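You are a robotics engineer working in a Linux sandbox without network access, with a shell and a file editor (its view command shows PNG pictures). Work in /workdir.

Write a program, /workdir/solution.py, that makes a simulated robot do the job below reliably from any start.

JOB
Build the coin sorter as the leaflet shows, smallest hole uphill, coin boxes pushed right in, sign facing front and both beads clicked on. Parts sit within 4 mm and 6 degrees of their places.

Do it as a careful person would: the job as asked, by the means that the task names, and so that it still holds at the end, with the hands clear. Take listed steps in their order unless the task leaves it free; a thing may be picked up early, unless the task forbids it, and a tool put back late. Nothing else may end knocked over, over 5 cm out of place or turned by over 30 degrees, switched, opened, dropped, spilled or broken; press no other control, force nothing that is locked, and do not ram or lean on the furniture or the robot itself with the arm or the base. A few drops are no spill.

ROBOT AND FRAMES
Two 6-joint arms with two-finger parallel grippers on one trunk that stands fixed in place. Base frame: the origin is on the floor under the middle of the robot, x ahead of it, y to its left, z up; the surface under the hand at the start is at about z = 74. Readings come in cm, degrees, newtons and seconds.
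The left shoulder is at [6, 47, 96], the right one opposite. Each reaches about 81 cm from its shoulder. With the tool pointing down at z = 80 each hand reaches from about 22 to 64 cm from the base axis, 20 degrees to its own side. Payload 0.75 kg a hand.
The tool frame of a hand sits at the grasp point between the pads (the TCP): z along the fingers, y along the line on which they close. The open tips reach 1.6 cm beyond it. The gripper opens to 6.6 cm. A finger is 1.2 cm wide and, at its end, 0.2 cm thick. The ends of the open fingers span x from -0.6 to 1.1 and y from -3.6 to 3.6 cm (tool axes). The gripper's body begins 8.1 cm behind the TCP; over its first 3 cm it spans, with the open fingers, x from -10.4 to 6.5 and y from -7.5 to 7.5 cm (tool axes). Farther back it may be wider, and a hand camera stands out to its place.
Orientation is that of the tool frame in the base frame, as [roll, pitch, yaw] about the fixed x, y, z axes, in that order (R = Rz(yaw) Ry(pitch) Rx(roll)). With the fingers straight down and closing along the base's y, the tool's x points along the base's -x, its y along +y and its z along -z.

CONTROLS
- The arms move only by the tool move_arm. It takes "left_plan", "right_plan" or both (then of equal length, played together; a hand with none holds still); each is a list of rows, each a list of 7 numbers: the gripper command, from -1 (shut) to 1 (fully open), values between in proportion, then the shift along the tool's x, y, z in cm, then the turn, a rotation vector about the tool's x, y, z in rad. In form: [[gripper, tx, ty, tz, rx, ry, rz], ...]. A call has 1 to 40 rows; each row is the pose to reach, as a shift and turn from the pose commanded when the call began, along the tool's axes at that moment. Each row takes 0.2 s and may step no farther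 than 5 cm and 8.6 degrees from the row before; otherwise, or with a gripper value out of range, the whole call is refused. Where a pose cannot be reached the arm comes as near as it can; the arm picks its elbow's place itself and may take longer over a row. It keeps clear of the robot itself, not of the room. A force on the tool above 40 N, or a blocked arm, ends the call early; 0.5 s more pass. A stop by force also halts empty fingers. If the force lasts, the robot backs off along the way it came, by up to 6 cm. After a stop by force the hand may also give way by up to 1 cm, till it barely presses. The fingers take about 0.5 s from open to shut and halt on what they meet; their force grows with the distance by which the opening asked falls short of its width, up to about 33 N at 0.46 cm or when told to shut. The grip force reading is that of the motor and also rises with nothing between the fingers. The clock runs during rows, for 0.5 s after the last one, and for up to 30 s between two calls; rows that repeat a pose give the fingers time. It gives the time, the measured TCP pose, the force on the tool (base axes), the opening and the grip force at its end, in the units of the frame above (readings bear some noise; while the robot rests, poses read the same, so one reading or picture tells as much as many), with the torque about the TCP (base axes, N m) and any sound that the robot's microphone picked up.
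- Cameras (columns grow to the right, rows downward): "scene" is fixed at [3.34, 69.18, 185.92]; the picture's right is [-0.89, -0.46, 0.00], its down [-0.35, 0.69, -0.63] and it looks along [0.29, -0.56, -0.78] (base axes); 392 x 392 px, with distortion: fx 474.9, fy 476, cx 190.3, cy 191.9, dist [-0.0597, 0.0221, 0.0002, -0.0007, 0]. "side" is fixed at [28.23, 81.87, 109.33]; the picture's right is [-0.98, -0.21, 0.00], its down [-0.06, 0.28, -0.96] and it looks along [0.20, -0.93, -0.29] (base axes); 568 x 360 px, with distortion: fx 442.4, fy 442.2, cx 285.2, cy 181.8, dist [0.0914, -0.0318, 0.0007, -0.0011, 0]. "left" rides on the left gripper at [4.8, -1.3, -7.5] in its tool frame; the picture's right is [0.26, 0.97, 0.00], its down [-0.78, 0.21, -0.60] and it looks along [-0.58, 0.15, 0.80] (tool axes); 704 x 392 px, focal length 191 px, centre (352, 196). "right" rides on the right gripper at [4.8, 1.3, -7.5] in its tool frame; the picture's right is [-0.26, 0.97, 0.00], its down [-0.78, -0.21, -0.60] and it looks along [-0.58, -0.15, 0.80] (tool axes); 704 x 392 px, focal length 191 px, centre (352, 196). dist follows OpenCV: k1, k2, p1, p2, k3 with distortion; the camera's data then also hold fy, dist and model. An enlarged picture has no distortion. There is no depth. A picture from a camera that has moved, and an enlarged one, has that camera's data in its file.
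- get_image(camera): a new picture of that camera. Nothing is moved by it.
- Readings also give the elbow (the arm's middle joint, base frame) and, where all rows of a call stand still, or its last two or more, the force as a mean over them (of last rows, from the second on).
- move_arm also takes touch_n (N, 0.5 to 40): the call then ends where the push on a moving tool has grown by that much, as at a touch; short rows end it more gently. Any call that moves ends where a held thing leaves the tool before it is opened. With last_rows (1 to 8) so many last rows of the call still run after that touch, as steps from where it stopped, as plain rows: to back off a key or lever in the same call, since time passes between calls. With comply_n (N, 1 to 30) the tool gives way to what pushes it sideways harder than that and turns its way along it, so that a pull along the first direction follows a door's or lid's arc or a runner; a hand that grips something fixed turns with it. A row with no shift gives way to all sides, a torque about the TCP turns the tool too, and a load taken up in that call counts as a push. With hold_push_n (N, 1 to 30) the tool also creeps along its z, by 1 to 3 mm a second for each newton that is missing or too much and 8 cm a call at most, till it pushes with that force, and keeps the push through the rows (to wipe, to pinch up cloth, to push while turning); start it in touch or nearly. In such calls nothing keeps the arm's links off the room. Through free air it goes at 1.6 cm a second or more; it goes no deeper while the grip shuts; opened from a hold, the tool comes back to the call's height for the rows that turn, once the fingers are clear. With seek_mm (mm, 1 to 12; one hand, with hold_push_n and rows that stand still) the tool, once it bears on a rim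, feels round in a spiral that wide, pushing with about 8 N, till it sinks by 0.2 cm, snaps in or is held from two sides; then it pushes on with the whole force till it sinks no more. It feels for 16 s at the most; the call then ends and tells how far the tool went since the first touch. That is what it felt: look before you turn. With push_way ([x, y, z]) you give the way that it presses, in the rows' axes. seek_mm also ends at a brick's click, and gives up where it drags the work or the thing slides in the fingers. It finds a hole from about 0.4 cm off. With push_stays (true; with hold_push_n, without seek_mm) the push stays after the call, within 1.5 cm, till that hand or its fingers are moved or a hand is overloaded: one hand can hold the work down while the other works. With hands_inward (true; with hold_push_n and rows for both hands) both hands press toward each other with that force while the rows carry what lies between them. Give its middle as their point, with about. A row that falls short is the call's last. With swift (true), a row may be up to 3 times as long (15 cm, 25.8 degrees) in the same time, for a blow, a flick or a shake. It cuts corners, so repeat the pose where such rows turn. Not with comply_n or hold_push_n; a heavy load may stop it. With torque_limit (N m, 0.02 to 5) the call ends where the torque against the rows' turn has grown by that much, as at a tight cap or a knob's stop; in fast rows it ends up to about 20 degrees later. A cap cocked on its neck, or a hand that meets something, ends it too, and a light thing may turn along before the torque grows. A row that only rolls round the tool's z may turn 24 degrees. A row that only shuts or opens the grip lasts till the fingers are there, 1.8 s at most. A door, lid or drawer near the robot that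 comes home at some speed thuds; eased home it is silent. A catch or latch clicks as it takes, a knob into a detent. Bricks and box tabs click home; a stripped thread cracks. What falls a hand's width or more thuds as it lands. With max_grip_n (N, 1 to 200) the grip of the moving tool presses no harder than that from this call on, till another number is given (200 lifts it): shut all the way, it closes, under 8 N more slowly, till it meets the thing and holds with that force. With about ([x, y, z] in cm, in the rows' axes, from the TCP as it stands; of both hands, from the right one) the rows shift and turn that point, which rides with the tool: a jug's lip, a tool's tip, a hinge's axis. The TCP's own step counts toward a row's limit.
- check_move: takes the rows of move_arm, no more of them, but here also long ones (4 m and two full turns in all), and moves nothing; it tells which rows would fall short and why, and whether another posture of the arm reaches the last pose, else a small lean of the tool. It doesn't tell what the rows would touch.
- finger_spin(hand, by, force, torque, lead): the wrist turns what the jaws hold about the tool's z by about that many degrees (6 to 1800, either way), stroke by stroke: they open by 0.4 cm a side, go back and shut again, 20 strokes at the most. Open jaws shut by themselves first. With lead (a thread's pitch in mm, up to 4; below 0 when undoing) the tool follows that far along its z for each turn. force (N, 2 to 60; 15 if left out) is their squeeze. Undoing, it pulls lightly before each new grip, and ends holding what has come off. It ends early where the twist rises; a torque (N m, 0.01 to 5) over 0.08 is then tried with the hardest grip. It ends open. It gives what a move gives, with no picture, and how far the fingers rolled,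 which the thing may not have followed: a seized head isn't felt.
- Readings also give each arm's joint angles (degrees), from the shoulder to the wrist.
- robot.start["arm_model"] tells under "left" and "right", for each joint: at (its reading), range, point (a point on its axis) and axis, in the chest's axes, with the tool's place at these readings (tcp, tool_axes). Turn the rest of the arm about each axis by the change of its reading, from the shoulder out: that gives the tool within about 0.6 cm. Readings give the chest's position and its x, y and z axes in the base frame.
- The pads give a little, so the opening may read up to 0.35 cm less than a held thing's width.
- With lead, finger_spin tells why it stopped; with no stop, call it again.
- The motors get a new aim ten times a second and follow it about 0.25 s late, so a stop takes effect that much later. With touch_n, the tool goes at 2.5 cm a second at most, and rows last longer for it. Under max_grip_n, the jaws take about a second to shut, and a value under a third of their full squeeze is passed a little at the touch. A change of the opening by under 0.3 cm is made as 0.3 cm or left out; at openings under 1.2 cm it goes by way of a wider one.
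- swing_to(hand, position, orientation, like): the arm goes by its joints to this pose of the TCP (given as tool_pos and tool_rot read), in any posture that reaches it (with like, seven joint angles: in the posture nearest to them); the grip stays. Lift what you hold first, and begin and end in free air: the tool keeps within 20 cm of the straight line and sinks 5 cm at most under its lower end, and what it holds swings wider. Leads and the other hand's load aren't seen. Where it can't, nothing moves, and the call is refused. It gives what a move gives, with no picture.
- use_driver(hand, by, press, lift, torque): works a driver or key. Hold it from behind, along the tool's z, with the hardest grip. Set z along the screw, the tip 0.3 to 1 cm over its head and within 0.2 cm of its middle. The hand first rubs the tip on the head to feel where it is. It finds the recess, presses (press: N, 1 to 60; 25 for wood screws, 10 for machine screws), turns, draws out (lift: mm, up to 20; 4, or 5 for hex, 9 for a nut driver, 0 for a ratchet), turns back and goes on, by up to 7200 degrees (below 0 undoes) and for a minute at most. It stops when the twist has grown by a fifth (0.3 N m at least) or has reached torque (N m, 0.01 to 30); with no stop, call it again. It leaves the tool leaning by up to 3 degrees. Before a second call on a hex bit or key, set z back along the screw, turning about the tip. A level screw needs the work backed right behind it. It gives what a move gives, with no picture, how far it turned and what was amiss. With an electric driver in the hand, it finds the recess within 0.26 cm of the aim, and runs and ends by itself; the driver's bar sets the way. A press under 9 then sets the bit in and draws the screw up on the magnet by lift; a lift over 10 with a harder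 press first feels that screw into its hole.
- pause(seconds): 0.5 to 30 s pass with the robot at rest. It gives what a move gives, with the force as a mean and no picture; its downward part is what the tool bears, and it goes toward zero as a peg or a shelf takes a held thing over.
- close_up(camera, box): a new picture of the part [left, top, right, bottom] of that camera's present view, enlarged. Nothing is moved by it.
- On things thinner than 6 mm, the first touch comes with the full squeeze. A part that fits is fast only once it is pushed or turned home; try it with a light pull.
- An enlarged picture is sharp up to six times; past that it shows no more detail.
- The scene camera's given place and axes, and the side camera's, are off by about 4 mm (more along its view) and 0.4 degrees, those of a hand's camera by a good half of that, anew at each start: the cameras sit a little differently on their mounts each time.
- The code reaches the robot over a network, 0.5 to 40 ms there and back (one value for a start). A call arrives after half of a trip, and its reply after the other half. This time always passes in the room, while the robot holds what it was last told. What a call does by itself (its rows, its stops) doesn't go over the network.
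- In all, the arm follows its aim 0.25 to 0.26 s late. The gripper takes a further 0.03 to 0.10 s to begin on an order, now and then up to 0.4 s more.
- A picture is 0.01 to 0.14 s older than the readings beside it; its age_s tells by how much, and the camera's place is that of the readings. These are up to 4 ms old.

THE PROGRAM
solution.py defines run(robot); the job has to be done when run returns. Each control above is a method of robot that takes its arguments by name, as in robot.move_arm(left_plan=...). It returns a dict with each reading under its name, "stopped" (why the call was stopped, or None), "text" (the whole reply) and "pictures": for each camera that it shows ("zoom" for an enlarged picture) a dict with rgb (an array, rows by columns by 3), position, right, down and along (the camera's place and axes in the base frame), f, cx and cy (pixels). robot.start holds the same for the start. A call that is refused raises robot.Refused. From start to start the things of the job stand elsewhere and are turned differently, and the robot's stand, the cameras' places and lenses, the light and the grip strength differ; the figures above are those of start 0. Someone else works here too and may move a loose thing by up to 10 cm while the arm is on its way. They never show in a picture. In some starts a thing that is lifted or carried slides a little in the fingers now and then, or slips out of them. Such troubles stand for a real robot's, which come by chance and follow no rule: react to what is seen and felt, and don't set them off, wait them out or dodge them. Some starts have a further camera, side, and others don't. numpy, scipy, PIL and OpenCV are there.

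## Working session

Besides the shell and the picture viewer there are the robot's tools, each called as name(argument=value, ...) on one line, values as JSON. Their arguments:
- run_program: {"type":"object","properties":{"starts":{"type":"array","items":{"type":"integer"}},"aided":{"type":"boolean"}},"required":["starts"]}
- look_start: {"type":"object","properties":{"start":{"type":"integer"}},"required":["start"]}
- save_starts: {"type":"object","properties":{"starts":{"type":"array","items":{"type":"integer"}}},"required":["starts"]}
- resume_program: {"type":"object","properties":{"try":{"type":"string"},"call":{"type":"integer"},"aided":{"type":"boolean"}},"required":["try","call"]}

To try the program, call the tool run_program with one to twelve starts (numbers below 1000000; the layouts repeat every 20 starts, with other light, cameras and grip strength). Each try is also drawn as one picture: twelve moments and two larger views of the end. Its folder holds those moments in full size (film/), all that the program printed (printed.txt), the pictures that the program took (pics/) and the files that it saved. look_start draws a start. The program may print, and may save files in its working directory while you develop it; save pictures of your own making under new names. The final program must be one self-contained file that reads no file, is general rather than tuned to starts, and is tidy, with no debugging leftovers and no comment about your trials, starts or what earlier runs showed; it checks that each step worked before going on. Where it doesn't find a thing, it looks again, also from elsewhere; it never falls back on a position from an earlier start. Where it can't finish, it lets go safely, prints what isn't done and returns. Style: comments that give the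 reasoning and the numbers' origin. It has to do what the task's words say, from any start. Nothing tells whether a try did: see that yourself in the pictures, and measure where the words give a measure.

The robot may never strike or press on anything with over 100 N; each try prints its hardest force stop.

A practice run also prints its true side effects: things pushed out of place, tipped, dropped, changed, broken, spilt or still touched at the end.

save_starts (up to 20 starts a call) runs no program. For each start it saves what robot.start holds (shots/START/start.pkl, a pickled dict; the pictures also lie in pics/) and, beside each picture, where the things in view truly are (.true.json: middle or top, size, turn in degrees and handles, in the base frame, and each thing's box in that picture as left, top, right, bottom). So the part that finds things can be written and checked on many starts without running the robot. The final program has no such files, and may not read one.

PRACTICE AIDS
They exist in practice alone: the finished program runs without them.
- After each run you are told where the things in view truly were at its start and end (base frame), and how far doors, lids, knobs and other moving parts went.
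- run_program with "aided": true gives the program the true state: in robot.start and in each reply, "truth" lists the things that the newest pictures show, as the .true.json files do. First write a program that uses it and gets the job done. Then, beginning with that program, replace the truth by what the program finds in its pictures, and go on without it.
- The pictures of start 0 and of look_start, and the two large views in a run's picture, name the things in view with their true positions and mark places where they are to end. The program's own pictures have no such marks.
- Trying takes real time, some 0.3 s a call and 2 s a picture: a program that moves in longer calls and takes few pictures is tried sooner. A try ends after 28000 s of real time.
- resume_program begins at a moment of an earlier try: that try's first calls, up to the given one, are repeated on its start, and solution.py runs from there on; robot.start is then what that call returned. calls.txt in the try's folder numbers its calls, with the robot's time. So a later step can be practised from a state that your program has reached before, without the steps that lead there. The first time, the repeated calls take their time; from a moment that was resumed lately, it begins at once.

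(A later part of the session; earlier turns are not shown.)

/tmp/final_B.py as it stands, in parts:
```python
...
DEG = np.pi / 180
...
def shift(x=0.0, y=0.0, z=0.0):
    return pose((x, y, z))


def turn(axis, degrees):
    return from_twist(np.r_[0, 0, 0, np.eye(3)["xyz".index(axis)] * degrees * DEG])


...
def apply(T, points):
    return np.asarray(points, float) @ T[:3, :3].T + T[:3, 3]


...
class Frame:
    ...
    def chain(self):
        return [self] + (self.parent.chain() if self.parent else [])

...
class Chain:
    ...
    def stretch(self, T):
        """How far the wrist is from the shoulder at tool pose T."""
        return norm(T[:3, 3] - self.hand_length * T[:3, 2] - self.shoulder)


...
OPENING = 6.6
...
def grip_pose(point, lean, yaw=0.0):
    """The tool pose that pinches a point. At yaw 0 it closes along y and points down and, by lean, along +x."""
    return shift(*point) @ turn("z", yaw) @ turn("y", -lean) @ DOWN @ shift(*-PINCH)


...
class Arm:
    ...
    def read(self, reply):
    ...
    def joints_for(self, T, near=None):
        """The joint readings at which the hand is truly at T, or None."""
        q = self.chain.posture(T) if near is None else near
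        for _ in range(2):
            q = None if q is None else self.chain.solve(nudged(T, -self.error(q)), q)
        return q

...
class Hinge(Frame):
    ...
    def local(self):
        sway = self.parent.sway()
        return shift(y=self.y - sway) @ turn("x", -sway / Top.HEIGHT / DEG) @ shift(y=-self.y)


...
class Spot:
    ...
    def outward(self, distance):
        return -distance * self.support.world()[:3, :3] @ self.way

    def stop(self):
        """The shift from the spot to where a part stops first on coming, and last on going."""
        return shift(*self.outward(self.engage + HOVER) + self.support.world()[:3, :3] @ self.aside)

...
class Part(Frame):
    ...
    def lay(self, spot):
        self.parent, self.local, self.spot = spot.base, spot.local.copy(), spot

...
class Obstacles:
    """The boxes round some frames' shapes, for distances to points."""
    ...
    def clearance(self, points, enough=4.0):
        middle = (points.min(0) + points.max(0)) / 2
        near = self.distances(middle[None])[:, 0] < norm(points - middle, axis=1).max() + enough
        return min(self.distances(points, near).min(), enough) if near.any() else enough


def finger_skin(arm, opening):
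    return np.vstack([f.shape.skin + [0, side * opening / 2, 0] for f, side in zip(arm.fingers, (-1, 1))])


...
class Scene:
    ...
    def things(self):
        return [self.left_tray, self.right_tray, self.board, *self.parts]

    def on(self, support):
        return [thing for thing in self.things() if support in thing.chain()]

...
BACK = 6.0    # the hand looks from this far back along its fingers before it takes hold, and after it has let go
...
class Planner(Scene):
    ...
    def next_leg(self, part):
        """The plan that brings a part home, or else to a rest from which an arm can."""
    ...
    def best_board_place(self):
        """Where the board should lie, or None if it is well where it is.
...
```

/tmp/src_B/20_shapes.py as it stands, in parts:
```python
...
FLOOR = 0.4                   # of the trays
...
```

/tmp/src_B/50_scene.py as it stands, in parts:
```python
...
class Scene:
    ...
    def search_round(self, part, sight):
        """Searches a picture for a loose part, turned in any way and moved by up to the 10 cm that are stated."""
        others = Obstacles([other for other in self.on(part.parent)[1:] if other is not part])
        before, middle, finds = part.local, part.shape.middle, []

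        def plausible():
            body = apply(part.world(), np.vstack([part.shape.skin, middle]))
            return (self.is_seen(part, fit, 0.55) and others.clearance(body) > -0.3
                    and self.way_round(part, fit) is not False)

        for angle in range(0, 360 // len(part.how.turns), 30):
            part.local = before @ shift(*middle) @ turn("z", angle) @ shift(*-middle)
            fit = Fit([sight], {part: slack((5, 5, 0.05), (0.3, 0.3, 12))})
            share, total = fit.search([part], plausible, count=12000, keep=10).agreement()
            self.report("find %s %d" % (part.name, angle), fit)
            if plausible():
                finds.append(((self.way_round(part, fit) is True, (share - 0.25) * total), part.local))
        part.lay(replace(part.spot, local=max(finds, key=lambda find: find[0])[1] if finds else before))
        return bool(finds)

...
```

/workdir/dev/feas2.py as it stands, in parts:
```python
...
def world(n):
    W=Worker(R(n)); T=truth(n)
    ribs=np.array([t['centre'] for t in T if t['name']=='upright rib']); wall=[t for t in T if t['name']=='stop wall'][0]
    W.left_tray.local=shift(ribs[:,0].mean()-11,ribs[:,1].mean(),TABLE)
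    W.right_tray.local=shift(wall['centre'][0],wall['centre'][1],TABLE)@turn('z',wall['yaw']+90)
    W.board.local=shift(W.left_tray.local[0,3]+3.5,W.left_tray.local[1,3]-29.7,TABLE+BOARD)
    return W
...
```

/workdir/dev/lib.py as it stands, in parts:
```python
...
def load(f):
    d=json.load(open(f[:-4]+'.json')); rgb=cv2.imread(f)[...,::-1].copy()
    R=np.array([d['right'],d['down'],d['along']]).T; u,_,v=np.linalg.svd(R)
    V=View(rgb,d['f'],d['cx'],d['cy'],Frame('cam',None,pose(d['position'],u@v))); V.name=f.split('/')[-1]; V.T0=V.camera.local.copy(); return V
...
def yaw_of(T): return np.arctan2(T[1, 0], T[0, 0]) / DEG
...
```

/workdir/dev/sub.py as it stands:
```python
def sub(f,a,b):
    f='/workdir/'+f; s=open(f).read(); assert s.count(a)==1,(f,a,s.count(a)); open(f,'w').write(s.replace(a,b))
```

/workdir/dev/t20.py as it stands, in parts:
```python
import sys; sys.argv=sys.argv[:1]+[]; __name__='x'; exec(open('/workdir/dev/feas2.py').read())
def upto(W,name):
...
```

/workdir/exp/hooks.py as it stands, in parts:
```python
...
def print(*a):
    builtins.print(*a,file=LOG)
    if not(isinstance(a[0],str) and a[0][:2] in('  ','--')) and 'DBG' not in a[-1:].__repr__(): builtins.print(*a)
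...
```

```bash
cd /workdir; for d in runs/047*; do echo "== $d"; grep -n -A14 "Mishap" $d/log.txt | grep -E "Mishap|find (green|blue|red|yellow|slot|left bead|right bead|ramp|sign)" | head -4 | cut -c1-200; done 2>/dev/null | head -70
```

```text
== runs/047_start20
== runs/047_start21
727:Mishap: the board is not where it was.
== runs/047_start22
332:Mishap: the blue box is not where it was.
== runs/047_start23
== runs/047_start24
712:Mishap: the board is not where it was.
== runs/047_start25
== runs/047_start26
738:Mishap: the board is not where it was.
== runs/047_start27
== runs/047_start28
== runs/047_start29
338:Mishap: the right arm was stopped: stopped in row 11 (right hand): the held thing left the tool; the commanded pose is now the measured one.
467:Mishap: the blue box is not where it was.
529:Mishap: the right arm was stopped: stopped in row 1 (right hand): the held thing left the tool; the commanded pose is now the measured one.
810:Mishap: the board is not where it was.
== runs/047_start30
281:Mishap: the board is not where it was.
302:Mishap: the board is not where it was.
== runs/047_start32
42:Mishap: the board did not follow the hand.
457:Mishap: the red box is not where it was.
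```

```bash
cd /workdir; sed -n 326,350p runs/047_start22/log.txt | cut -c1-220; echo ....; sed -n 720,735p runs/047_start21/log.txt | cut -c1-220; echo ....; sed -n 274,310p runs/047_start30/log.txt | cut -c1-220; grep -h "^== \(green\|blue\|red\|yellow\)" runs/047_start22/log.txt runs/047_start32/log.txt runs/047_start29/log.txt | cut -c1-200
```

```text
  #194 check front rail 0.88/2673 right h[ 0.02 0.01 0.02 0.02 -0.04 -0. ] front r[ 0.  -0.  0.02 0.12 0.21 0.01] front rail 0.88/626
left at [ 0.01 -0.  0.02 0.12 0.21 0.01] 0.8803759368206905
-- checkpoint 530 clock 929 cpu 122
== slot block left lean 35 [0.  0.  1.3] to [ 0.   10.6  13.14]
  #195 bearing 0.68/802 left ha[ 0.04 -0.16 -0.08 0.76 -0.18 -0.19] left tr[ 0.  -0.  -0.  0.  -0.  0.01]
  #196 locate slot block 0.72/791 left ha[-0.01 -0.02 0.  -0.05 -0.01 -0.06] slot bl[ 0.  -0.05 0.05 -0.06 -0.21 0.15] slot block 0.94/172
Mishap: the blue box is not where it was.
  #197 find left tray 0.75/508 left tr[-0.12 -0.  -0.  0.  -0.  0.32] left ha[-0.05 -0.  -0.14 0.38 0.11 -0.09]
  #198 stock slot block 0.71/775 left ha[ 0.06 -0.02 0.14 0.  -0.17 -0. ] slot bl[ 0.01 0.01 0.08 -0.12 0.31 -0.1 ] slot block 0.97/338
   mark slot block 0.97 338
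  #199 stock green box 0.64/1045 left ha[ 0.1  0.28 0.04 0.68 -0.21 -0.18] green b[0.01 0.  0.04 0.14 0.02 0.42] green box 0.78/282
   mark green box 0.75 57
  #200 stock blue box 0.69/1406 left ha[ 0.19 0.21 0.15 0.54 -0.48 -0.05] blue bo[ 0.17 -0.33 0.01 0.07 -0.21 -1.43] blue box 0.37/236
  #201 stock yellow box 0.65/1172 left ha[-0.11 0.11 -0.26 0.26 0.36 -0.16] yellow [-0.05 0.12 0.06 -0.73 -0.09 -0. ] yellow box 0.78/284
   mark yellow box 0.83 57
  #202 stock red box 0.65/1360 left ha[ 0.17 0.26 0.12 0.65 -0.41 -0.03] red box[-0.01 0.  0.01 -0.01 -0.05 -0.09] red box 0.83/268
   mark red box 0.79 56
  #203 stock right bead 0.70/280 left ha[-0.08 0.38 0.08 0.97 0.03 0.27] right b[-0.04 -0.07 0.  -0.12 0.3 -0.22] right bead 0.96/71
   mark right bead 0.96 71
  #204 stock left bead 0.78/444 left ha[ 0.1  0.16 0.19 0.4 -0.21 -0.15] left be[-0.03 0.01 -0.01 -0.29 -0.09 -0.07] left bead 0.94/67
   mark left bead 0.94 67
  #205 bearing 0.77/1081 left ha[ 0.17 0.21 0.19 0.47 -0.19 -0.11] left tr[ 0.01 -0.03 0.  0.  0.  0.06]
  #206 stock blue box 0.68/1266 left ha[ 0.05 -0.03 0.01 -0.16 -0.14 0.07] blue bo[ 0.12 -0.32 0.01 -0.35 -0.21 -2.25] blue box 0.31/247
   mark blue box 0.85 33
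   mark blue box 0.85 32
....
  #431 bearing 0.85/549 right h[-0.04 0.01 -0.06 -0.01 -0.11 0.04] board[ 0.06 0.05 -0.  -0.  -0.  0.25]
  #432 bearing 0.76/540 right h[-0.04 -0.1 -0.07 -0.66 0.01 1.06] board[ 0.01 0.05 -0.  -0.  -0.  -0.07]
  #433 search right bead 0.76/511 left ha[-0.06 0.01 -0.04 -0.87 0.05 1.26] pads[ 0.02 0.02 0.01 0.28 5.46 -0.32] right bead 0.70/119
  #434 work right bead 0.85/2796 left ha[ 0.  0.01 0.  -0.03 0.08 -0.11] pads[-0.02 0.03 0.  0.26 -1.13 -0.32] right bead 0.74/124
seen [-0.01 -0.05 -0.02 1.6  4.11 -0.14]
  #435 bearing doubtful 0.78/649 right h[ 0.05 0.02 0.06 0.42 -0.08 -0.7 ] board[-0.05 -0.14 0.  0.  0.  -0.75]
  #436 bearing 0.79/661 right h[ 0.06 -0.  0.05 0.5 -0.08 -0.61] board[-0.09 -0.22 0.  0.  0.  -0.93]
Mishap: the board is not where it was.
  #437 find board 0.83/687 board[-0.12 -0.21 0.  -0.  -0.  -0.07] right h[-0.01 0.01 0.01 -0.19 0.36 0.04] SWAY -0.09
  #438 again right bead 0.00/0 right b[0. 0. 0. 0. 0. 0.]
== right bead right lean 50 [0.  0.  1.1] to [ 6.9 -7.5 18.7]
  #439 bearing 0.80/703 right h[ 0.19 -0.03 -0.06 -0.37 0.43 -0.5 ] board[ 0.01 0.  0.  0.  0.  -0.04]
  #440 locate right bead 0.82/703 right h[ 0.01 -0.01 -0.01 -0.02 -0.07 0.04] right b[ 0.08 -0.03 -0.  -0.22 0.62 0.04] right bead 0.93/53
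  #441 bearing 0.82/624 right h[ 0.06 0.01 -0.01 0.18 0.16 -0.04] board[0.01 0.  0.  0.  0.  0.01]
  #442 locate right bead 0.82/636 right h[-0.  -0.  0.01 0.02 0.02 -0. ] right b[ 0.03 -0.01 -0.02 -0.21 0.52 0.06] right bead 0.94/58
pinch miss [-0.13  0.01  0.02]
....
 in 0.0 [ 0.08 -0.02  0.03]
  #162 bearing 0.72/963 left ha[-0.04 -0.02 -0.05 -0.37 0.18 0.2 ] board[ 0.03 0.15 -0.  -0.  0.  -0.35]
  #163 search ramp 0.79/1034 right h[-0.09 -0.04 0.02 0.11 -0.36 0.13] pads[-0.01 -0.03 -0.01 0.97 0.43 -0.21] ramp 0.85/654
  #164 work ramp 0.79/1989 right h[-0.04 0.  -0.  -0.01 0.03 0.1 ] pads[ 0.  -0.02 -0.01 0.79 -0.04 -0.2 ] ramp 0.86/657
seen [ 0.08 0.08 0.03 0.26 -0.34 -0.1 ]
  #165 bearing doubtful 0.74/1598 left ha[ 0.1  0.02 0.13 0.38 -0.34 -0.2 ] board[ 0.03 -0.17 0.  0.  0.  0.4 ] SWAY -0.03
  #166 bearing 0.74/1607 left ha[ 0.08 -0.  0.14 0.38 -0.34 -0.22] board[ 0.03 -0.2  0.  0.  0.  0.42] SWAY -0.03
Mishap: the board is not where it was.
  #167 find board 0.79/441 board[ 0.16 -0.33 0.  -0.  0.  0.62] right h[ 0.02 0.02 0.06 0.06 -0.31 0.1 ] SWAY -0.00
  #168 again ramp 0.92/448 ramp[ 0.03 0.06 0.01 0.11 -0.42 0.18] ramp 0.92/448
== ramp right lean 15 [0.   0.9  0.45] to [0.   1.78 9.09]
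  #169 bearing 0.79/759 right h[ 0.24 -0.03 -0.07 -0.03 0.21 -0.41] board[-0.  0.02 0.  -0.  0.  -0.04] SWAY -0.08
  #170 locate ramp 0.81/749 right h[-0.01 -0.05 -0.02 -0.22 0.06 0.02] ramp[ 0.05 -0.01 0.04 -0.29 -0.32 -0.14] ramp 0.87/268
  #171 bearing 0.80/663 right h[-0.  0.01 -0.  0.  0.18 -0.03] board[ 0.  -0.  -0.  0.  0.  -0.01] SWAY -0.03
  #172 locate ramp 0.80/650 right h[ 0.02 0.  -0.01 0.02 -0.06 0. ] ramp[-0.  -0.02 0.01 0.03 0.23 -0.05] ramp 0.87/225
pinch miss [0.08 0.   0.07]
opening 3.71
stations [array([-15.91,  17.  ,  19.45]), array([ 1.04, 26.2 , 15.57])]
  #173 bearing 0.73/908 left ha[ 0.01 0.46 0.48 0.41 -0.25 -0.23] board[-0.03 -0.01 0.  0.  -0.  0.07]
  #174 search ramp 0.80/808 right h[ 0.09 0.02 0.02 -0.18 0.16 -0.28] pads[ 0.  -0.04 0.01 0.7 -0.01 0.25] ramp 0.83/549
  #175 work ramp 0.79/1692 right h[-0.01 -0.01 -0.  0.07 -0.02 0.13] pads[ 0.  -0.03 -0.01 0.58 0.02 0.24] ramp 0.85/544
  #176 bearing 0.76/946 left ha[-0.01 -0.  -0.02 0.01 0.07 0. ] board[-0.01 0.02 -0.  -0.  -0.  0.1 ]
  #177 work ramp 0.79/1846 right h[-0.04 -0.  -0.02 0.03 0.05 -0.09] pads[-0.  -0.03 0.01 0.53 -0.  0.25] ramp 0.83/606
settled -0.020875062768496547 -0.024161812663177466 -0.10811289374322999
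 in 0.6 [-0.   -0.03  0.04]
 in 0.0 [0.03 0.01 0.03]
  #178 bearing doubtful 0.71/1008 left ha[-0.09 -0.01 -0.1 -0.26 0.46 0.15] board[-0.03 0.18 -0.  -0.  -0.  -0.18]
  #179 bearing 0.71/1008 left ha[-0.06 -0.  -0.11 -0.26 0.46 0.15] board[-0.03 0.21 -0.  -0.  -0.  -0.19]
Mishap: the board is not where it was.
  #180 find board 0.53/328 board[-0.61 0.01 0.  0.  -0.  0.02] left ha[ 0.05 0.01 0.13 0.69 0.39 -0.37]
  #181 find board 0.53/322 board[-0.57 3.04 -0.  -0.  -0.  -0.11] left ha[-0.04 -0.04 0.1  0.54 0.64 -0.2 ]
  #182 find board 0.54/329 board[-0.67 -2.72 -0.  -0.  -0.  0.01] left ha[ 0.06 0.06 0.01 0.45 0.8 -0.33]
  #183 find board 0.53/311 board[ 2.15 0.03 0.  0.  -0.  -0.08] left ha[ 0.12 -0.05 0.16 0.83 0.54 -0.3 ]
  #184 find board 0.54/323 board[ 2.29 2.93 0.  -0.  -0.  -0.23] left ha[ 0.  -0.1  0.07 0.67 0.57 -0.14]
  #185 find board 0.54/316 board[ 2.24 -2.9  0.  0.  -0.  -0.21] left ha[ 0.19 -0.  0.15 0.55 0.33 -0.26]
  #186 find board 0.52/332 board[-3.51 0.18 0.  0.  -0.  0.05] left ha[-0.02 0.08 0.11 0.54 0.63 -0.43]
  #187 find board 0.55/303 board[-3.47 3.03 0.  0.  -0.  0.05] left ha[-0.01 0.03 0.26 0.65 0.32 -0.39]
== green box left lean 40 [-5.5  0.   1.7] to [0.25 2.6  0.  ]
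== green box right lean 40 [-5.5  0.   1.7] to [ 0.25 -2.6   0.  ]
== blue box left lean 45 [-5.5  0.   1.7] to [0.25 2.6  0.  ]
== blue box right lean 40 [-5.5  0.   1.7] to [ 0.25 -7.8   0.  ]
== yellow box left lean 40 [-5.5  0.   1.7] to [0.25 2.6  0.  ]
== red box left lean 40 [-5.5  0.   1.7] to [0.25 7.8  0.  ]
== green box right lean 35 [-5.5  0.   1.7] to [ 0.25 -2.6   0.  ]
== blue box left lean 35 [-5.5  0.   1.7] to [0.25 7.8  0.  ]
== blue box left lean 35 [-5.5  0.   1.7] to [0.25 7.8  0.  ]
== blue box right lean 40 [-5.5  0.   1.7] to [ 0.25 -7.8   0.  ]
== yellow box left lean 35 [-5.5  0.   1.7] to [0.25 7.8  0.  ]
== yellow box right lean 40 [-5.5  0.   1.7] to [0.25 2.6  0.  ]
== red box left lean 40 [-5.5  0.   1.7] to [0.25 7.8  0.  ]
== green box right lean 35 [-5.5  0.   1.7] to [ 0.25 -2.6   0.  ]
== blue box left lean 30 [-5.5  0.   1.7] to [ -0.4 -10.2   0.4]
== blue box right lean 35 [-5.5  0.   1.7] to [ 0.25 -7.8   0.  ]
== blue box right lean 30 [-5.5  0.   1.7] to [ 0.25 -7.8   0.  ]
== blue box right lean 30 [-5.5  0.   1.7] to [ 0.25 -7.8   0.  ]
== yellow box left lean 35 [-5.5  0.   1.7] to [ -0.4 -10.2   0.4]
== yellow box right lean 35 [-5.5  0.   1.7] to [0.25 2.6  0.  ]
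== red box left lean 30 [-5.5  0.   1.7] to [ -0.4 -10.2   0.4]
== red box right lean 35 [-5.5  0.   1.7] to [0.25 7.8  0.  ]
```

```bash
cd /workdir; python3 - <<'E'
from PIL import Image,ImageDraw
import glob
rows=['048_start56','048_start69','048_start54','048_start33','048_start36']
W=Image.new('RGB',(6*260,5*260))
for r,n in enumerate(rows):
    fs=sorted(glob.glob('runs/%s/film/*.png'%n))
    for c,k in enumerate((0,5,6,7,8,9)):
        im=Image.open(fs[k]); w,h=im.size
        im=im.crop((int(.12*w),int(.42*h),int(.68*w),int(.98*h))).resize((260,260),Image.LANCZOS); ImageDraw.Draw(im).text((3,3),n[-2:]+' '+fs[k].split('/')[-1],fill=(255,255,0)); W.paste(im,(260*c,260*r))
W.save('pics/a.png')
E
```

```text
(no output)
```

View /workdir/pics/a.png

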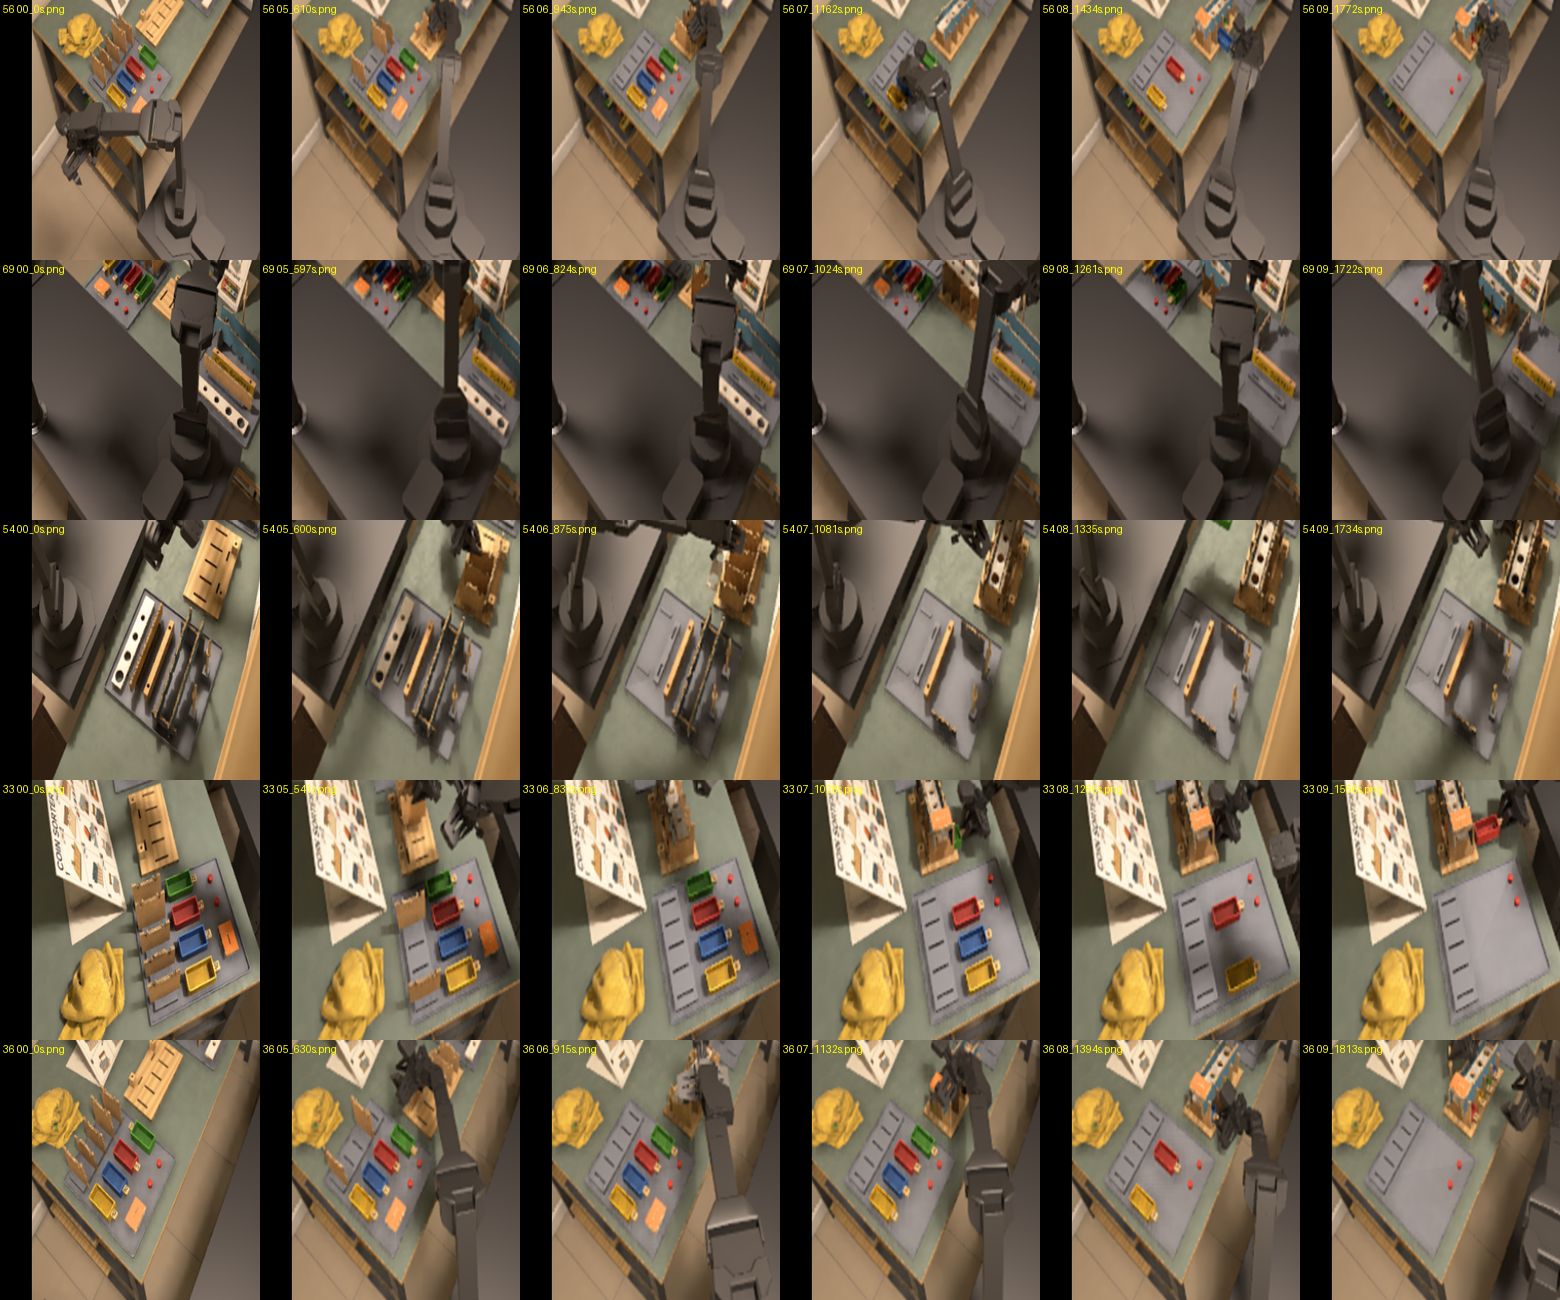

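```bash
cd /workdir; cat > dev/mc.py <<'E'
import sys; args=sys.argv[1:]; sys.argv=sys.argv[:1]; __name__='x'; exec(open('/workdir/dev/feas2.py').read())
import os
def prepared(n):
    W=world(n); f='/tmp/place%d.npy'%n
    if not os.path.exists(f):
        pl=W.best_board_place(); np.save(f,W.board.local if pl is None else pl)
    W.board.local=np.load(f); return W
def upto(W,name):
    for p in W.parts: p.lay(p.packed)
    for p in W.parts:
        if p.name==name: return p
        p.lay(p.home)
def samples(W,p,rng,count):
    others=Obstacles([o for o in W.on(p.parent)[1:] if o is not p]); tray=Obstacles([p.parent]); k=0
    lo,hi=p.parent.shape.points.min(0),p.parent.shape.points.max(0)
    for _ in range(4000):
        a=rng.uniform(0,2*np.pi); r=rng.uniform(1,10)
        L=shift(r*np.cos(a),r*np.sin(a))@p.packed.local@turn('z',rng.uniform(-15,15))
        pts=apply(L,p.shape.skin); w=apply(p.parent.world(),pts)
        if np.all(pts[:,:2]>lo[:2]+.7) and np.all(pts[:,:2]<hi[:2]-.7) and others.clearance(w)>.4 and tray.clearance(w+[0,0,.5])>.2:
            yield L; k+=1
            if k==count: return
if args[0]=='run':
  for n in eval(args[1]):
    W=prepared(n); rng=np.random.default_rng(n); out=[]
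    for name in eval(args[2]):
        p=upto(W,name); bad=0; Ls=list(samples(W,p,rng,int(args[3])))
        for L in Ls:
            p=upto(W,name); p.lay(replace(p.packed,local=L))
            try: W.next_leg(p)
            except Trouble: bad+=1; print('   BAD',n,name,L[:2,3].round(1),round(yaw_of(L)),flush=True)
        out.append('%s %d/%d'%(name,bad,len(Ls)))
    print(n,W.left_tray.local[:2,3],W.board.local[:2,3],'; '.join(out),flush=True)
E
N="['slot block','green box','blue box','yellow box','red box','right bead','left bead']"
(OMP_NUM_THREADS=1 timeout 560 python3 dev/mc.py run "range(0,20,2)" "$N" 6 > /tmp/mc0.txt 2>&1 &) ; OMP_NUM_THREADS=1 timeout 560 python3 dev/mc.py run "range(1,20,2)" "$N" 6 > /tmp/mc1.txt 2>&1; sleep 5; cat /tmp/mc0.txt /tmp/mc1.txt
```

```text
   BAD 0 slot block [-9.5  4.1] 94
   BAD 0 slot block [-9.5  4. ] 79
Traceback (most recent call last):
  File "/workdir/dev/mc.py", line 27, in <module>
    p=upto(W,name); bad=0; Ls=list(samples(W,p,rng,int(args[3])))
                              ~~~~^^^^^^^^^^^^^^^^^^^^^^^^^^^^^^^
  File "/workdir/dev/mc.py", line 20, in samples
    if np.all(pts[:,:2]>lo[:2]+.7) and np.all(pts[:,:2]<hi[:2]-.7) and others.clearance(w)>.4 and tray.clearance(w+[0,0,.5])>.2:
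                                                                       ~~~~~~~~~~~~~~~~^^^
  File "/workdir/src/50_scene.py", line 22, in clearance
    near = self.distances(middle[None])[:, 0] < norm(points - middle, axis=1).max() + enough
           ~~~~~~~~~~~~~~^^^^^^^^^^^^^^
  File "/workdir/src/50_scene.py", line 17, in distances
    beyond = np.abs((points - self.middles[which, None]) @ self.axes[which]) - self.halves[which, None]
                    ~~~~~~~~~~~~~~~~~~~~~~~~~~~~~~~~~~~~~^~~~~~~~~~~~~~~~~~
ValueError: matmul: Input operand 1 has a mismatch in its core dimension 0, with gufunc signature (n?,k),(k,m?)->(n?,m?) (size 0 is different from 3)
   BAD 1 slot block [-9.6  1.9] 91
   BAD 1 green box [  1.9 -10.7] -1
Traceback (most recent call last):
  File "/workdir/dev/mc.py", line 27, in <module>
    p=upto(W,name); bad=0; Ls=list(samples(W,p,rng,int(args[3])))
                              ~~~~^^^^^^^^^^^^^^^^^^^^^^^^^^^^^^^
  File "/workdir/dev/mc.py", line 20, in samples
    if np.all(pts[:,:2]>lo[:2]+.7) and np.all(pts[:,:2]<hi[:2]-.7) and others.clearance(w)>.4 and tray.clearance(w+[0,0,.5])>.2:
                                                                       ~~~~~~~~~~~~~~~~^^^
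  File "/workdir/src/50_scene.py", line 22, in clearance
    near = self.distances(middle[None])[:, 0] < norm(points - middle, axis=1).max() + enough
           ~~~~~~~~~~~~~~^^^^^^^^^^^^^^
  File "/workdir/src/50_scene.py", line 17, in distances
    beyond = np.abs((points - self.middles[which, None]) @ self.axes[which]) - self.halves[which, None]
                    ~~~~~~~~~~~~~~~~~~~~~~~~~~~~~~~~~~~~~^~~~~~~~~~~~~~~~~~
ValueError: matmul: Input operand 1 has a mismatch in its core dimension 0, with gufunc signature (n?,k),(k,m?)->(n?,m?) (size 0 is different from 3)
```

```bash
cd /workdir; python3 - <<'E'
import sys; sys.path.insert(0,'dev')
from sub import sub
sub('src/50_scene.py','''        others = Obstacles([other for other in self.on(part.parent)[1:] if other is not part])
        before, middle''','''        others = Obstacles([other for other in self.on(part.parent)[1:] if other is not part] + self.room[1:])
        before, middle''')
sub('dev/mc.py',"if o is not p]); tray","if o is not p]+W.room[1:]); tray")
E
grep -n "Obstacles(" src/*.py | cut -c1-170
N="['slot block','green box','blue box','yellow box','red box','right bead','left bead']"
(OMP_NUM_THREADS=1 timeout 560 python3 dev/mc.py run "range(0,20,2)" "$N" 8 > /tmp/mc0.txt 2>&1 &) ; OMP_NUM_THREADS=1 timeout 560 python3 dev/mc.py run "range(1,20,2)" "$N" 8 > /tmp/mc1.txt 2>&1; sleep 15; cat /tmp/mc0.txt /tmp/mc1.txt
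```

```text
src/50_scene.py:32:    return Obstacles([Frame("hand", None, T @ inv(arm.hand.world()) @ frame.world(), frame.shape)
src/50_scene.py:73:        return Obstacles(frames + self.room, other)
src/50_scene.py:296:        others = Obstacles([other for other in self.on(part.parent)[1:] if other is not part] + self.room[1:])
src/60_steps.py:52:        body = Obstacles([Frame("body", shape=arm.hand.shape)])
src/60_steps.py:80:        others = Obstacles([other for other in self.parts if other is not part and (other in alike or other.loose())]
src/60_steps.py:138:                if Obstacles([tray]).clearance(apply(place @ shift(z=-1), self.board.shape.skin)) < 0.8:
   BAD 0 slot block [-9.5  4.1] 94
   BAD 0 slot block [-9.5  4. ] 79
   BAD 0 slot block [-9.7  3.5] 79
0 [45.  23.7] [48.5 -6. ] slot block 3/8; green box 0/8; blue box 0/8; yellow box 0/8; red box 0/8; right bead 0/8; left bead 0/8
2 [45.  23.7] [48.5 -6. ] slot block 0/8; green box 0/8; blue box 0/8; yellow box 0/8; red box 0/8; right bead 0/8; left bead 0/8
   BAD 4 slot block [-10.3   2.9] 86
   BAD 4 slot block [-9.7  2.4] 94
   BAD 4 slot block [-9.5  2.1] 98
   BAD 4 green box [ 2.  -9.7] 9
4 [50.  23.7] [48. -6.] slot block 3/8; green box 1/8; blue box 0/8; yellow box 0/8; red box 0/8; right bead 0/8; left bead 0/8
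   BAD 6 slot block [-10.3   4.3] 88
   BAD 6 slot block [-9.9  8.7] 100
   BAD 6 green box [ 1.7 -8.9] -10
6 [45.  23.7] [48.5 -6. ] slot block 2/8; green box 1/8; blue box 0/8; yellow box 0/8; red box 0/8; right bead 0/8; left bead 0/8
   BAD 8 slot block [-10.2   9.7] 80
   BAD 8 slot block [-9.6  4.2] 88
   BAD 8 slot block [-9.4  4.8] 75
8 [50.  18.7] [ 48. -11.] slot block 3/8; green box 0/8; blue box 0/8; yellow box 0/8; red box 0/8; right bead 0/8; left bead 0/8
   BAD 10 slot block [-9.5  3. ] 104
   BAD 10 slot block [-10.    8.7] 101
   BAD 10 slot block [-9.8  2.5] 91
10 [45.  18.7] [ 48.5 -11. ] slot block 3/8; green box 0/8; blue box 0/8; yellow box 0/8; red box 0/8; right bead 0/8; left bead 0/8
   BAD 12 slot block [-10.    9.7] 82
12 [40.  18.7] [ 48. -11.] slot block 1/8; green box 0/8; blue box 0/8; yellow box 0/8; red box 0/8; right bead 0/8; left bead 0/8
   BAD 14 slot block [-9.7  2.3] 96
   BAD 14 slot block [-10.1   4.2] 76
   BAD 14 blue box [0.9 5.2] -3
14 [40.  23.7] [48. -6.] slot block 2/8; green box 0/8; blue box 1/8; yellow box 0/8; red box 0/8; right bead 0/8; left bead 0/8
   BAD 16 slot block [-10.4   2.4] 91
   BAD 16 green box [ 0.7 -8.8] -9
   BAD 1 slot block [-9.6  1.9] 91
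1 [55.  23.7] [48.5 -8.5] slot block 1/8; green box 0/8; blue box 0/8; yellow box 0/8; red box 0/8; right bead 0/8; left bead 0/8
   BAD 3 slot block [-9.4  3.5] 92
   BAD 3 green box [  0.7 -10.2] 6
3 [55.  23.7] [48.5 -8.5] slot block 1/8; green box 1/8; blue box 0/8; yellow box 0/8; red box 0/8; right bead 0/8; left bead 0/8
   BAD 5 slot block [-9.4  2.4] 104
5 [40.  18.7] [ 48. -11.] slot block 1/8; green box 0/8; blue box 0/8; yellow box 0/8; red box 0/8; right bead 0/8; left bead 0/8
   BAD 7 slot block [-9.9  8.8] 101
7 [45.  23.7] [48.5 -6. ] slot block 1/8; green box 0/8; blue box 0/8; yellow box 0/8; red box 0/8; right bead 0/8; left bead 0/8
9 [39.78 13.9 ] [ 48.  -15.8] slot block 0/8; green box 0/8; blue box 0/8; yellow box 0/8; red box 0/8; right bead 0/8; left bead 0/8
11 [45.  23.7] [48.5 -6. ] slot block 0/8; green box 0/8; blue box 0/8; yellow box 0/8; red box 0/8; right bead 0/8; left bead 0/8
   BAD 13 slot block [-9.7  9.3] 95
13 [45.  23.7] [48.5 -6. ] slot block 1/8; green box 0/8; blue box 0/8; yellow box 0/8; red box 0/8; right bead 0/8; left bead 0/8
   BAD 15 blue box [1.5 5. ] -6
15 [50.  18.7] [ 48. -11.] slot block 0/8; green box 0/8; blue box 1/8; yellow box 0/8; red box 0/8; right bead 0/8; left bead 0/8
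   BAD 17 slot block [-10.4   4. ] 92
   BAD 17 green box [ 1.1 -8.6] -6
```

```bash
cd /workdir; sed -n 68,88p src/20_shapes.py; sed -n 100,123p src/20_shapes.py; cat > /tmp/why.py <<'E'
import sys; sys.argv=['x','none']; exec(open('/workdir/dev/mc.py').read())
def why(W,p,arm,how,spot,grip):
    hold=spot.world()@grip
    poses=hold,hold@shift(z=-BACK),shift(*spot.outward(spot.engage+.5))@hold,spot.stop()@hold
    between=[*poses,hold@shift(z=-BACK/2)]
    fingers=finger_skin(arm,min(how.width+how.gap,OPENING))
    res={}
    for th in W.things()+W.room:
        if th is p: continue
        ob=Obstacles([th]); f=min(ob.clearance(apply(T,fingers)) for T in between); b=min(ob.clearance(apply(T,arm.hand.shape.skin)) for T in between)
        if f<.1 or b<.6: res[th.name]='f%.2f b%.2f'%(f,b)
    q=arm.joints_for(hold)
    return 'stretch %.1f'%max(arm.chain.stretch(T) for T in poses),None if q is None else (q/DEG).round()[4],res
for n,name,x,y,a in [(4,'green box',2,-9.7,9),(6,'green box',1.7,-8.9,-10),(14,'blue box',.9,5.2,-3),(16,'green box',.7,-8.8,-9),(3,'green box',.7,-10.2,6),(15,'blue box',1.5,5,-6),(17,'green box',1.1,-8.6,-6)]:
    W=prepared(n); p=upto(W,name); p.lay(replace(p.packed,local=shift(x,y,FLOOR)@turn('z',a))); print(n,name,x,y,a)
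    for l in (30,40,50,55): print('  ',l,*why(W,p,W.left,p.how,p.spot,grip_pose(p.how.points[0],l)))
    print('   body',*why(W,p,W.left,p.hows[1],p.spot,grip_pose((0,0,2.3),10)))
E
python3 /tmp/why.py
```

```text
def rail_shape():
    """The origin is at the top of the middle notch."""
    def lower(y, lift=0.0):
        return y, SLOPE * y - NOTCH + lift

    outline = [lower(-11.8, 6.02), lower(6.2, 6.02), (7.4, 6.52), (8.23, 6.52), (8.33, SEAT_Z), (12.86, SEAT_Z),
               (12.97, 6.52), (13.5, 6.52), lower(13.5)]
    for y in map(rib_y, range(5)):
        outline += [lower(y + 0.66), lower(y + 0.36, 0.47), (y + 0.36, SLOPE * y), (y - 0.36, SLOPE * y),
                    lower(y - 0.36, 0.47), lower(y - 0.66)]
    return Shape().prism(outline + [lower(-11.8)], "x", *around(0, CARD), "teal", "flute").done()


def block_shape():
    slot = rectangle((-1.58, 1.58), (-0.18, 0.18))
    shape = Shape().block((-3.2, 3.2), (-2.2, 2.2), (0.6, 2.4), "orange", "flute", holes=[slot])
    return shape.block((-2.5, 2.5), (-2.2, 2.2), (0, 0.6), "flute").done()


def box_shape():

def sign_shape():
    holes = [circle(0, y, 0.49, 12) for y in (-POST_Y, POST_Y)]
    shape = Shape().block((-0.8, 0.8), (-9.5, 9.5), (0, SIGN_HEIGHT), "wood", holes=holes)
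    for x, face in ((-0.8, "front"), (0.8, "back")):   # where the lettering is, and where it would be on the back
        shape.block(around(x, 0.02), (-8, 8), (1.2, SIGN_HEIGHT - 1), face, seen=False)
    return shape.done()


def bead_shape():
    return Shape().turned([(0.9, 0), (0.9, 1.5), (0.8, 1.71), (0.6, BEAD_HEIGHT)], "paint").done()


def tray_shape(x, holders):
    inside = (x[0] + 0.4, x[1] - 0.4), (-13.6, 13.6)
    shape = Shape().block(x, (-14, 14), (0, 0.7), "tray", holes=[rectangle(*inside)], inner="tray")
    shape.bounds.clear()   # the rim's box would fill the tray, and the rim is too low to be in the way
    shape.block(*inside, (0, FLOOR), "tray", seen=False)
    for x, y, top in holders:
        shape.block(x, y, (FLOOR, top), "tray")
    return shape.done()


def left_tray_shape():
4 green box 2 -9.7 9
   30 stretch 46.8 39.0 {'rib 1': 'f3.54 b0.39', 'ramp': 'f1.32 b-0.23', 'front rail': 'f0.99 b-0.29', 'slot block': 'f1.79 b-0.73'}
   40 stretch 45.4 40.0 {'rib 1': 'f3.54 b0.38', 'front rail': 'f0.99 b-0.27', 'slot block': 'f2.13 b0.24'}
   50 stretch 44.5 45.0 {'rib 1': 'f3.54 b0.36'}
   55 stretch 44.3 49.0 {'rib 1': 'f3.54 b0.55'}
   body stretch 54.5 58.0 {'ramp': 'f0.32 b-0.26', 'back rail': 'f0.45 b-0.23', 'slot block': 'f0.85 b-0.72'}
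6 green box 1.7 -8.9 -10
   30 stretch 38.9 22.0 {'red box': 'f-0.05 b4.00'}
   40 stretch 36.8 26.0 {'red box': 'f-0.06 b4.00'}
   50 stretch 35.2 36.0 {'red box': 'f-0.05 b4.00'}
   55 stretch 34.8 42.0 {'red box': 'f-0.11 b4.00'}
   body stretch 49.2 47.0 {'ramp': 'f1.37 b-0.32', 'front rail': 'f1.58 b-0.09', 'slot block': 'f2.04 b0.14', 'red box': 'f-0.51 b4.00'}
14 blue box 0.9 5.2 -3
   30 stretch 26.0 19.0 {'yellow box': 'f0.04 b4.00'}
   40 stretch 23.9 32.0 {'yellow box': 'f0.03 b4.00'}
   50 stretch 22.7 47.0 {'yellow box': 'f0.01 b4.00', 'stand': 'f4.00 b0.17'}
   55 stretch 22.4 55.0 {'stand': 'f3.21 b-0.32'}
   body stretch 36.6 30.0 {'yellow box': 'f-0.64 b4.00'}
16 green box 0.7 -8.8 -9
   30 stretch 45.3 25.0 {'red box': 'f-0.02 b4.00'}
   40 stretch 42.9 22.0 {'red box': 'f0.02 b4.00'}
   50 stretch 41.1 29.0 {'red box': 'f0.01 b4.00'}
   55 stretch 40.5 34.0 {'red box': 'f-0.01 b4.00'}
   body stretch 56.3 60.0 {'red box': 'f-0.60 b4.00'}
3 green box 0.7 -10.2 6
   30 stretch 49.0 39.0 {'ramp': 'f3.31 b0.18', 'front rail': 'f3.07 b-0.11', 'slot block': 'f3.76 b0.57'}
   40 stretch 47.3 37.0 {'ramp': 'f3.30 b0.19', 'front rail': 'f3.07 b-0.11', 'slot block': 'f3.84 b0.56'}
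   50 stretch 46.1 41.0 {'ramp': 'f3.31 b0.15', 'front rail': 'f3.07 b-0.11', 'slot block': 'f3.97 b0.56'}
   55 stretch 45.8 44.0 {'ramp': 'f3.36 b0.48', 'front rail': 'f3.07 b-0.11'}
   body stretch 57.6 65.0 {'back rail': 'f2.31 b0.47'}
15 blue box 1.5 5 -6
   30 stretch 37.0 16.0 {'yellow box': 'f-0.02 b4.00'}
   40 stretch 34.6 21.0 {'yellow box': 'f0.02 b4.00'}
   50 stretch 32.8 34.0 {'yellow box': 'f0.01 b4.00'}
   55 stretch 32.2 42.0 {'yellow box': 'f-0.01 b4.00'}
   body stretch 48.3 45.0 {'yellow box': 'f-0.64 b4.00'}
17 green box 1.1 -8.6 -6
   30 stretch 38.3 25.0 {'red box': 'f-0.02 b4.00'}
   40 stretch 36.4 29.0 {'red box': 'f0.02 b4.00'}
   50 stretch 35.1 39.0 {'red box': 'f0.01 b4.00'}
   55 stretch 34.7 45.0 {'red box': 'f-0.01 b4.00'}
   body stretch 47.9 45.0 {'ramp': 'f1.76 b0.01', 'front rail': 'f1.83 b0.09', 'slot block': 'f2.40 b0.56', 'red box': 'f-0.64 b4.00'}
```

```bash
cd /workdir; grep -H -E "find (green|blue|red|yellow|slot|left bead|right bead|ramp|sign).* (0|30|330|150) 0\.[6-9]" runs/04[0-7]*/log.txt runs/03[6-9]*/log.txt 2>/dev/null | sed 's/runs.//; s/.log.txt//' | cut -c1-150 | awk '!s[$1$4$5]++' | head -40; ls runs | cut -c1-3 | uniq -c | tail -14
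```

```text
040_start14:  #8 find sign 0 0.98/348 sign[-0.01 0.01 0.05 0.06 -0.12 0.01] sign 0.98/348
040_start14:  #11 find ramp 0 0.94/442 ramp[ 0.  -0.01 0.02 0.38 -0.34 0.19] ramp 0.94/442
040_start14:  #12 find ramp 30 0.94/442 ramp[ -0.  -0.01  0.02  0.33 -0.41 -29.78] ramp 0.94/442
040_start14:  #22 find ramp 330 0.66/41 ramp[10.34 6.95 -0.02 -0.08 -0.  29.94] ramp 0.66/41
040_start14:  #29 find green box 0 0.83/387 green b[-0.01 0.05 0.04 0.37 0.02 0.09] green box 0.83/387
040_start14:  #32 find blue box 0 0.80/292 blue bo[-0.  0.06 -0.02 0.78 0.09 0.34] blue box 0.80/292
040_start14:  #35 find yellow box 0 0.85/428 yellow [-0.03 -0.02 0.06 -0.12 0.18 0.14] yellow box 0.85/428
040_start14:  #38 find red box 0 0.85/309 red box[ 0.01 -0.05 -0.01 -0.92 0.01 -0.19] red box 0.85/309
040_start14:  #45 find slot block 0 0.93/145 slot bl[ 0.01 0.  0.05 -0.3  0.43 -0.28] slot block 0.93/145
040_start14:  #52 find right bead 0 0.98/31 right b[ 0.03 6.  -0.01 0.02 -0.02 -0.72] right bead 0.98/31
040_start14:  #54 find left bead 0 0.99/28 left be[ 0.04 -0.  -0.01 -0.02 0.  4.34] left bead 0.99/28
040_start16:  #2 find ramp 0 0.98/588 ramp[ 0.  0.  -0.  0.14 -0.16 0.07] ramp 0.98/588
040_start16:  #11 find slot block 0 0.87/269 slot bl[-0.03 0.09 0.21 0.17 -0.27 0.32] slot block 0.87/269
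040_start16:  #13 find green box 0 0.67/318 green b[-2.7 -0.84 0.12 0.28 0.59 0.85] green box 0.67/318
040_start16:  #16 find blue box 0 0.88/236 blue bo[-0.02 0.05 0.01 0.63 0.1  0.32] blue box 0.88/236
040_start16:  #19 find yellow box 0 0.81/272 yellow [-0.06 -0.03 0.08 -0.2 -0.09 0.01] yellow box 0.81/272
040_start16:  #22 find red box 0 0.86/279 red box[-0.11 0.01 0.1 -0.28 0.26 -0.05] red box 0.86/279
040_start16:  #25 find right bead 0 0.98/56 right b[ 0.04 0.02 -0.04 -0.08 -0.15 0.09] right bead 0.98/56
040_start16:  #27 find left bead 0 0.99/55 left be[ 0.04 0.01 -0.04 -0.04 -0.11 -0.03] left bead 0.99/55
040_start18:  #2 find ramp 0 0.99/61 ramp[ 0.  0.01 0.  -0.02 -0.01 -0. ] ramp 0.99/61
040_start18:  #5 find sign 0 0.99/343 sign[ 0.03 0.01 -0.03 0.18 0.03 0.05] sign 0.99/343
040_start18:  #11 find slot block 0 0.88/208 slot bl[-0.01 0.02 0.13 -0.24 0.03 0.01] slot block 0.88/208
040_start18:  #13 find green box 0 0.81/304 green b[-0.04 0.06 0.13 0.01 -0.01 0.17] green box 0.81/304
040_start18:  #16 find blue box 0 0.86/233 blue bo[-0.06 -0.03 0.07 -0.73 0.14 -0.13] blue box 0.86/233
040_start18:  #19 find yellow box 0 0.82/292 yellow [-0.04 -0.02 0.04 -0.29 0.14 0.15] yellow box 0.82/292
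040_start18:  #22 find red box 0 0.85/298 red box[-0.03 0.02 0.05 -0.09 0.06 0.09] red box 0.85/298
040_start18:  #26 find right bead 0 0.95/78 right b[ 0.01 -0.05 -0.09 -0.31 -0.1  0.01] right bead 0.95/78
040_start18:  #28 find left bead 0 0.96/69 left be[ 0.  -0.02 -0.06 -0.39 0.03 -0.16] left bead 0.96/69
040_start19:  #2 find ramp 0 0.98/603 ramp[-0.01 0.  0.02 0.14 -0.11 0.06] ramp 0.98/603
040_start19:  #11 find slot block 0 0.86/269 slot bl[ 0.05 0.2  0.39 0.54 -1.22 0.52] slot block 0.86/269
040_start5:  #5 find sign 0 0.99/345 sign[ 0.02 0.  -0.05 0.1 -0.02 0.06] sign 0.99/345
040_start5:  #8 find ramp 0 0.97/377 ramp[ 0.03 -0.01 -0.05 0.04 -0.27 0.06] ramp 0.97/377
040_start5:  #26 find green box 0 0.80/383 green b[-0.03 0.03 0.08 -0.07 0.13 -0.02] green box 0.80/383
040_start5:  #29 find blue box 0 0.86/287 blue bo[-0.02 -0.03 0.05 -0.8  0.05 -0.12] blue box 0.86/287
040_start5:  #32 find yellow box 0 0.87/367 yellow [-0.02 -0.02 0.02 -0.42 0.17 0.05] yellow box 0.87/367
040_start5:  #35 find red box 0 0.83/361 red box[-0.03 0.03 0.08 0.01 0.05 -0.01] red box 0.83/361
040_start5:  #42 find slot block 0 0.91/141 slot bl[-0.  -0.  0.05 -0.33 0.35 -0.26] slot block 0.91/141
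040_start5:  #49 find right bead 0 0.98/29 right b[ 0.03 0.02 -0.01 -0.  -0.02 -4.74] right bead 0.98/29
040_start5:  #51 find left bead 0 0.99/27 left be[ 0.05 -0.  -0.01 -0.02 -0.01 3.57] left bead 0.99/27
040_start9:  #2 find ramp 0 0.93/21 ramp[ 0.52 0.02 0.  0.  -0.01 -0.14] ramp 0.93/21
      1 035
      6 036
      1 037
      8 038
      1 039
      6 040
      6 041
      4 042
      1 043
      1 044
      2 045
      4 046
     12 047
     12 048
```

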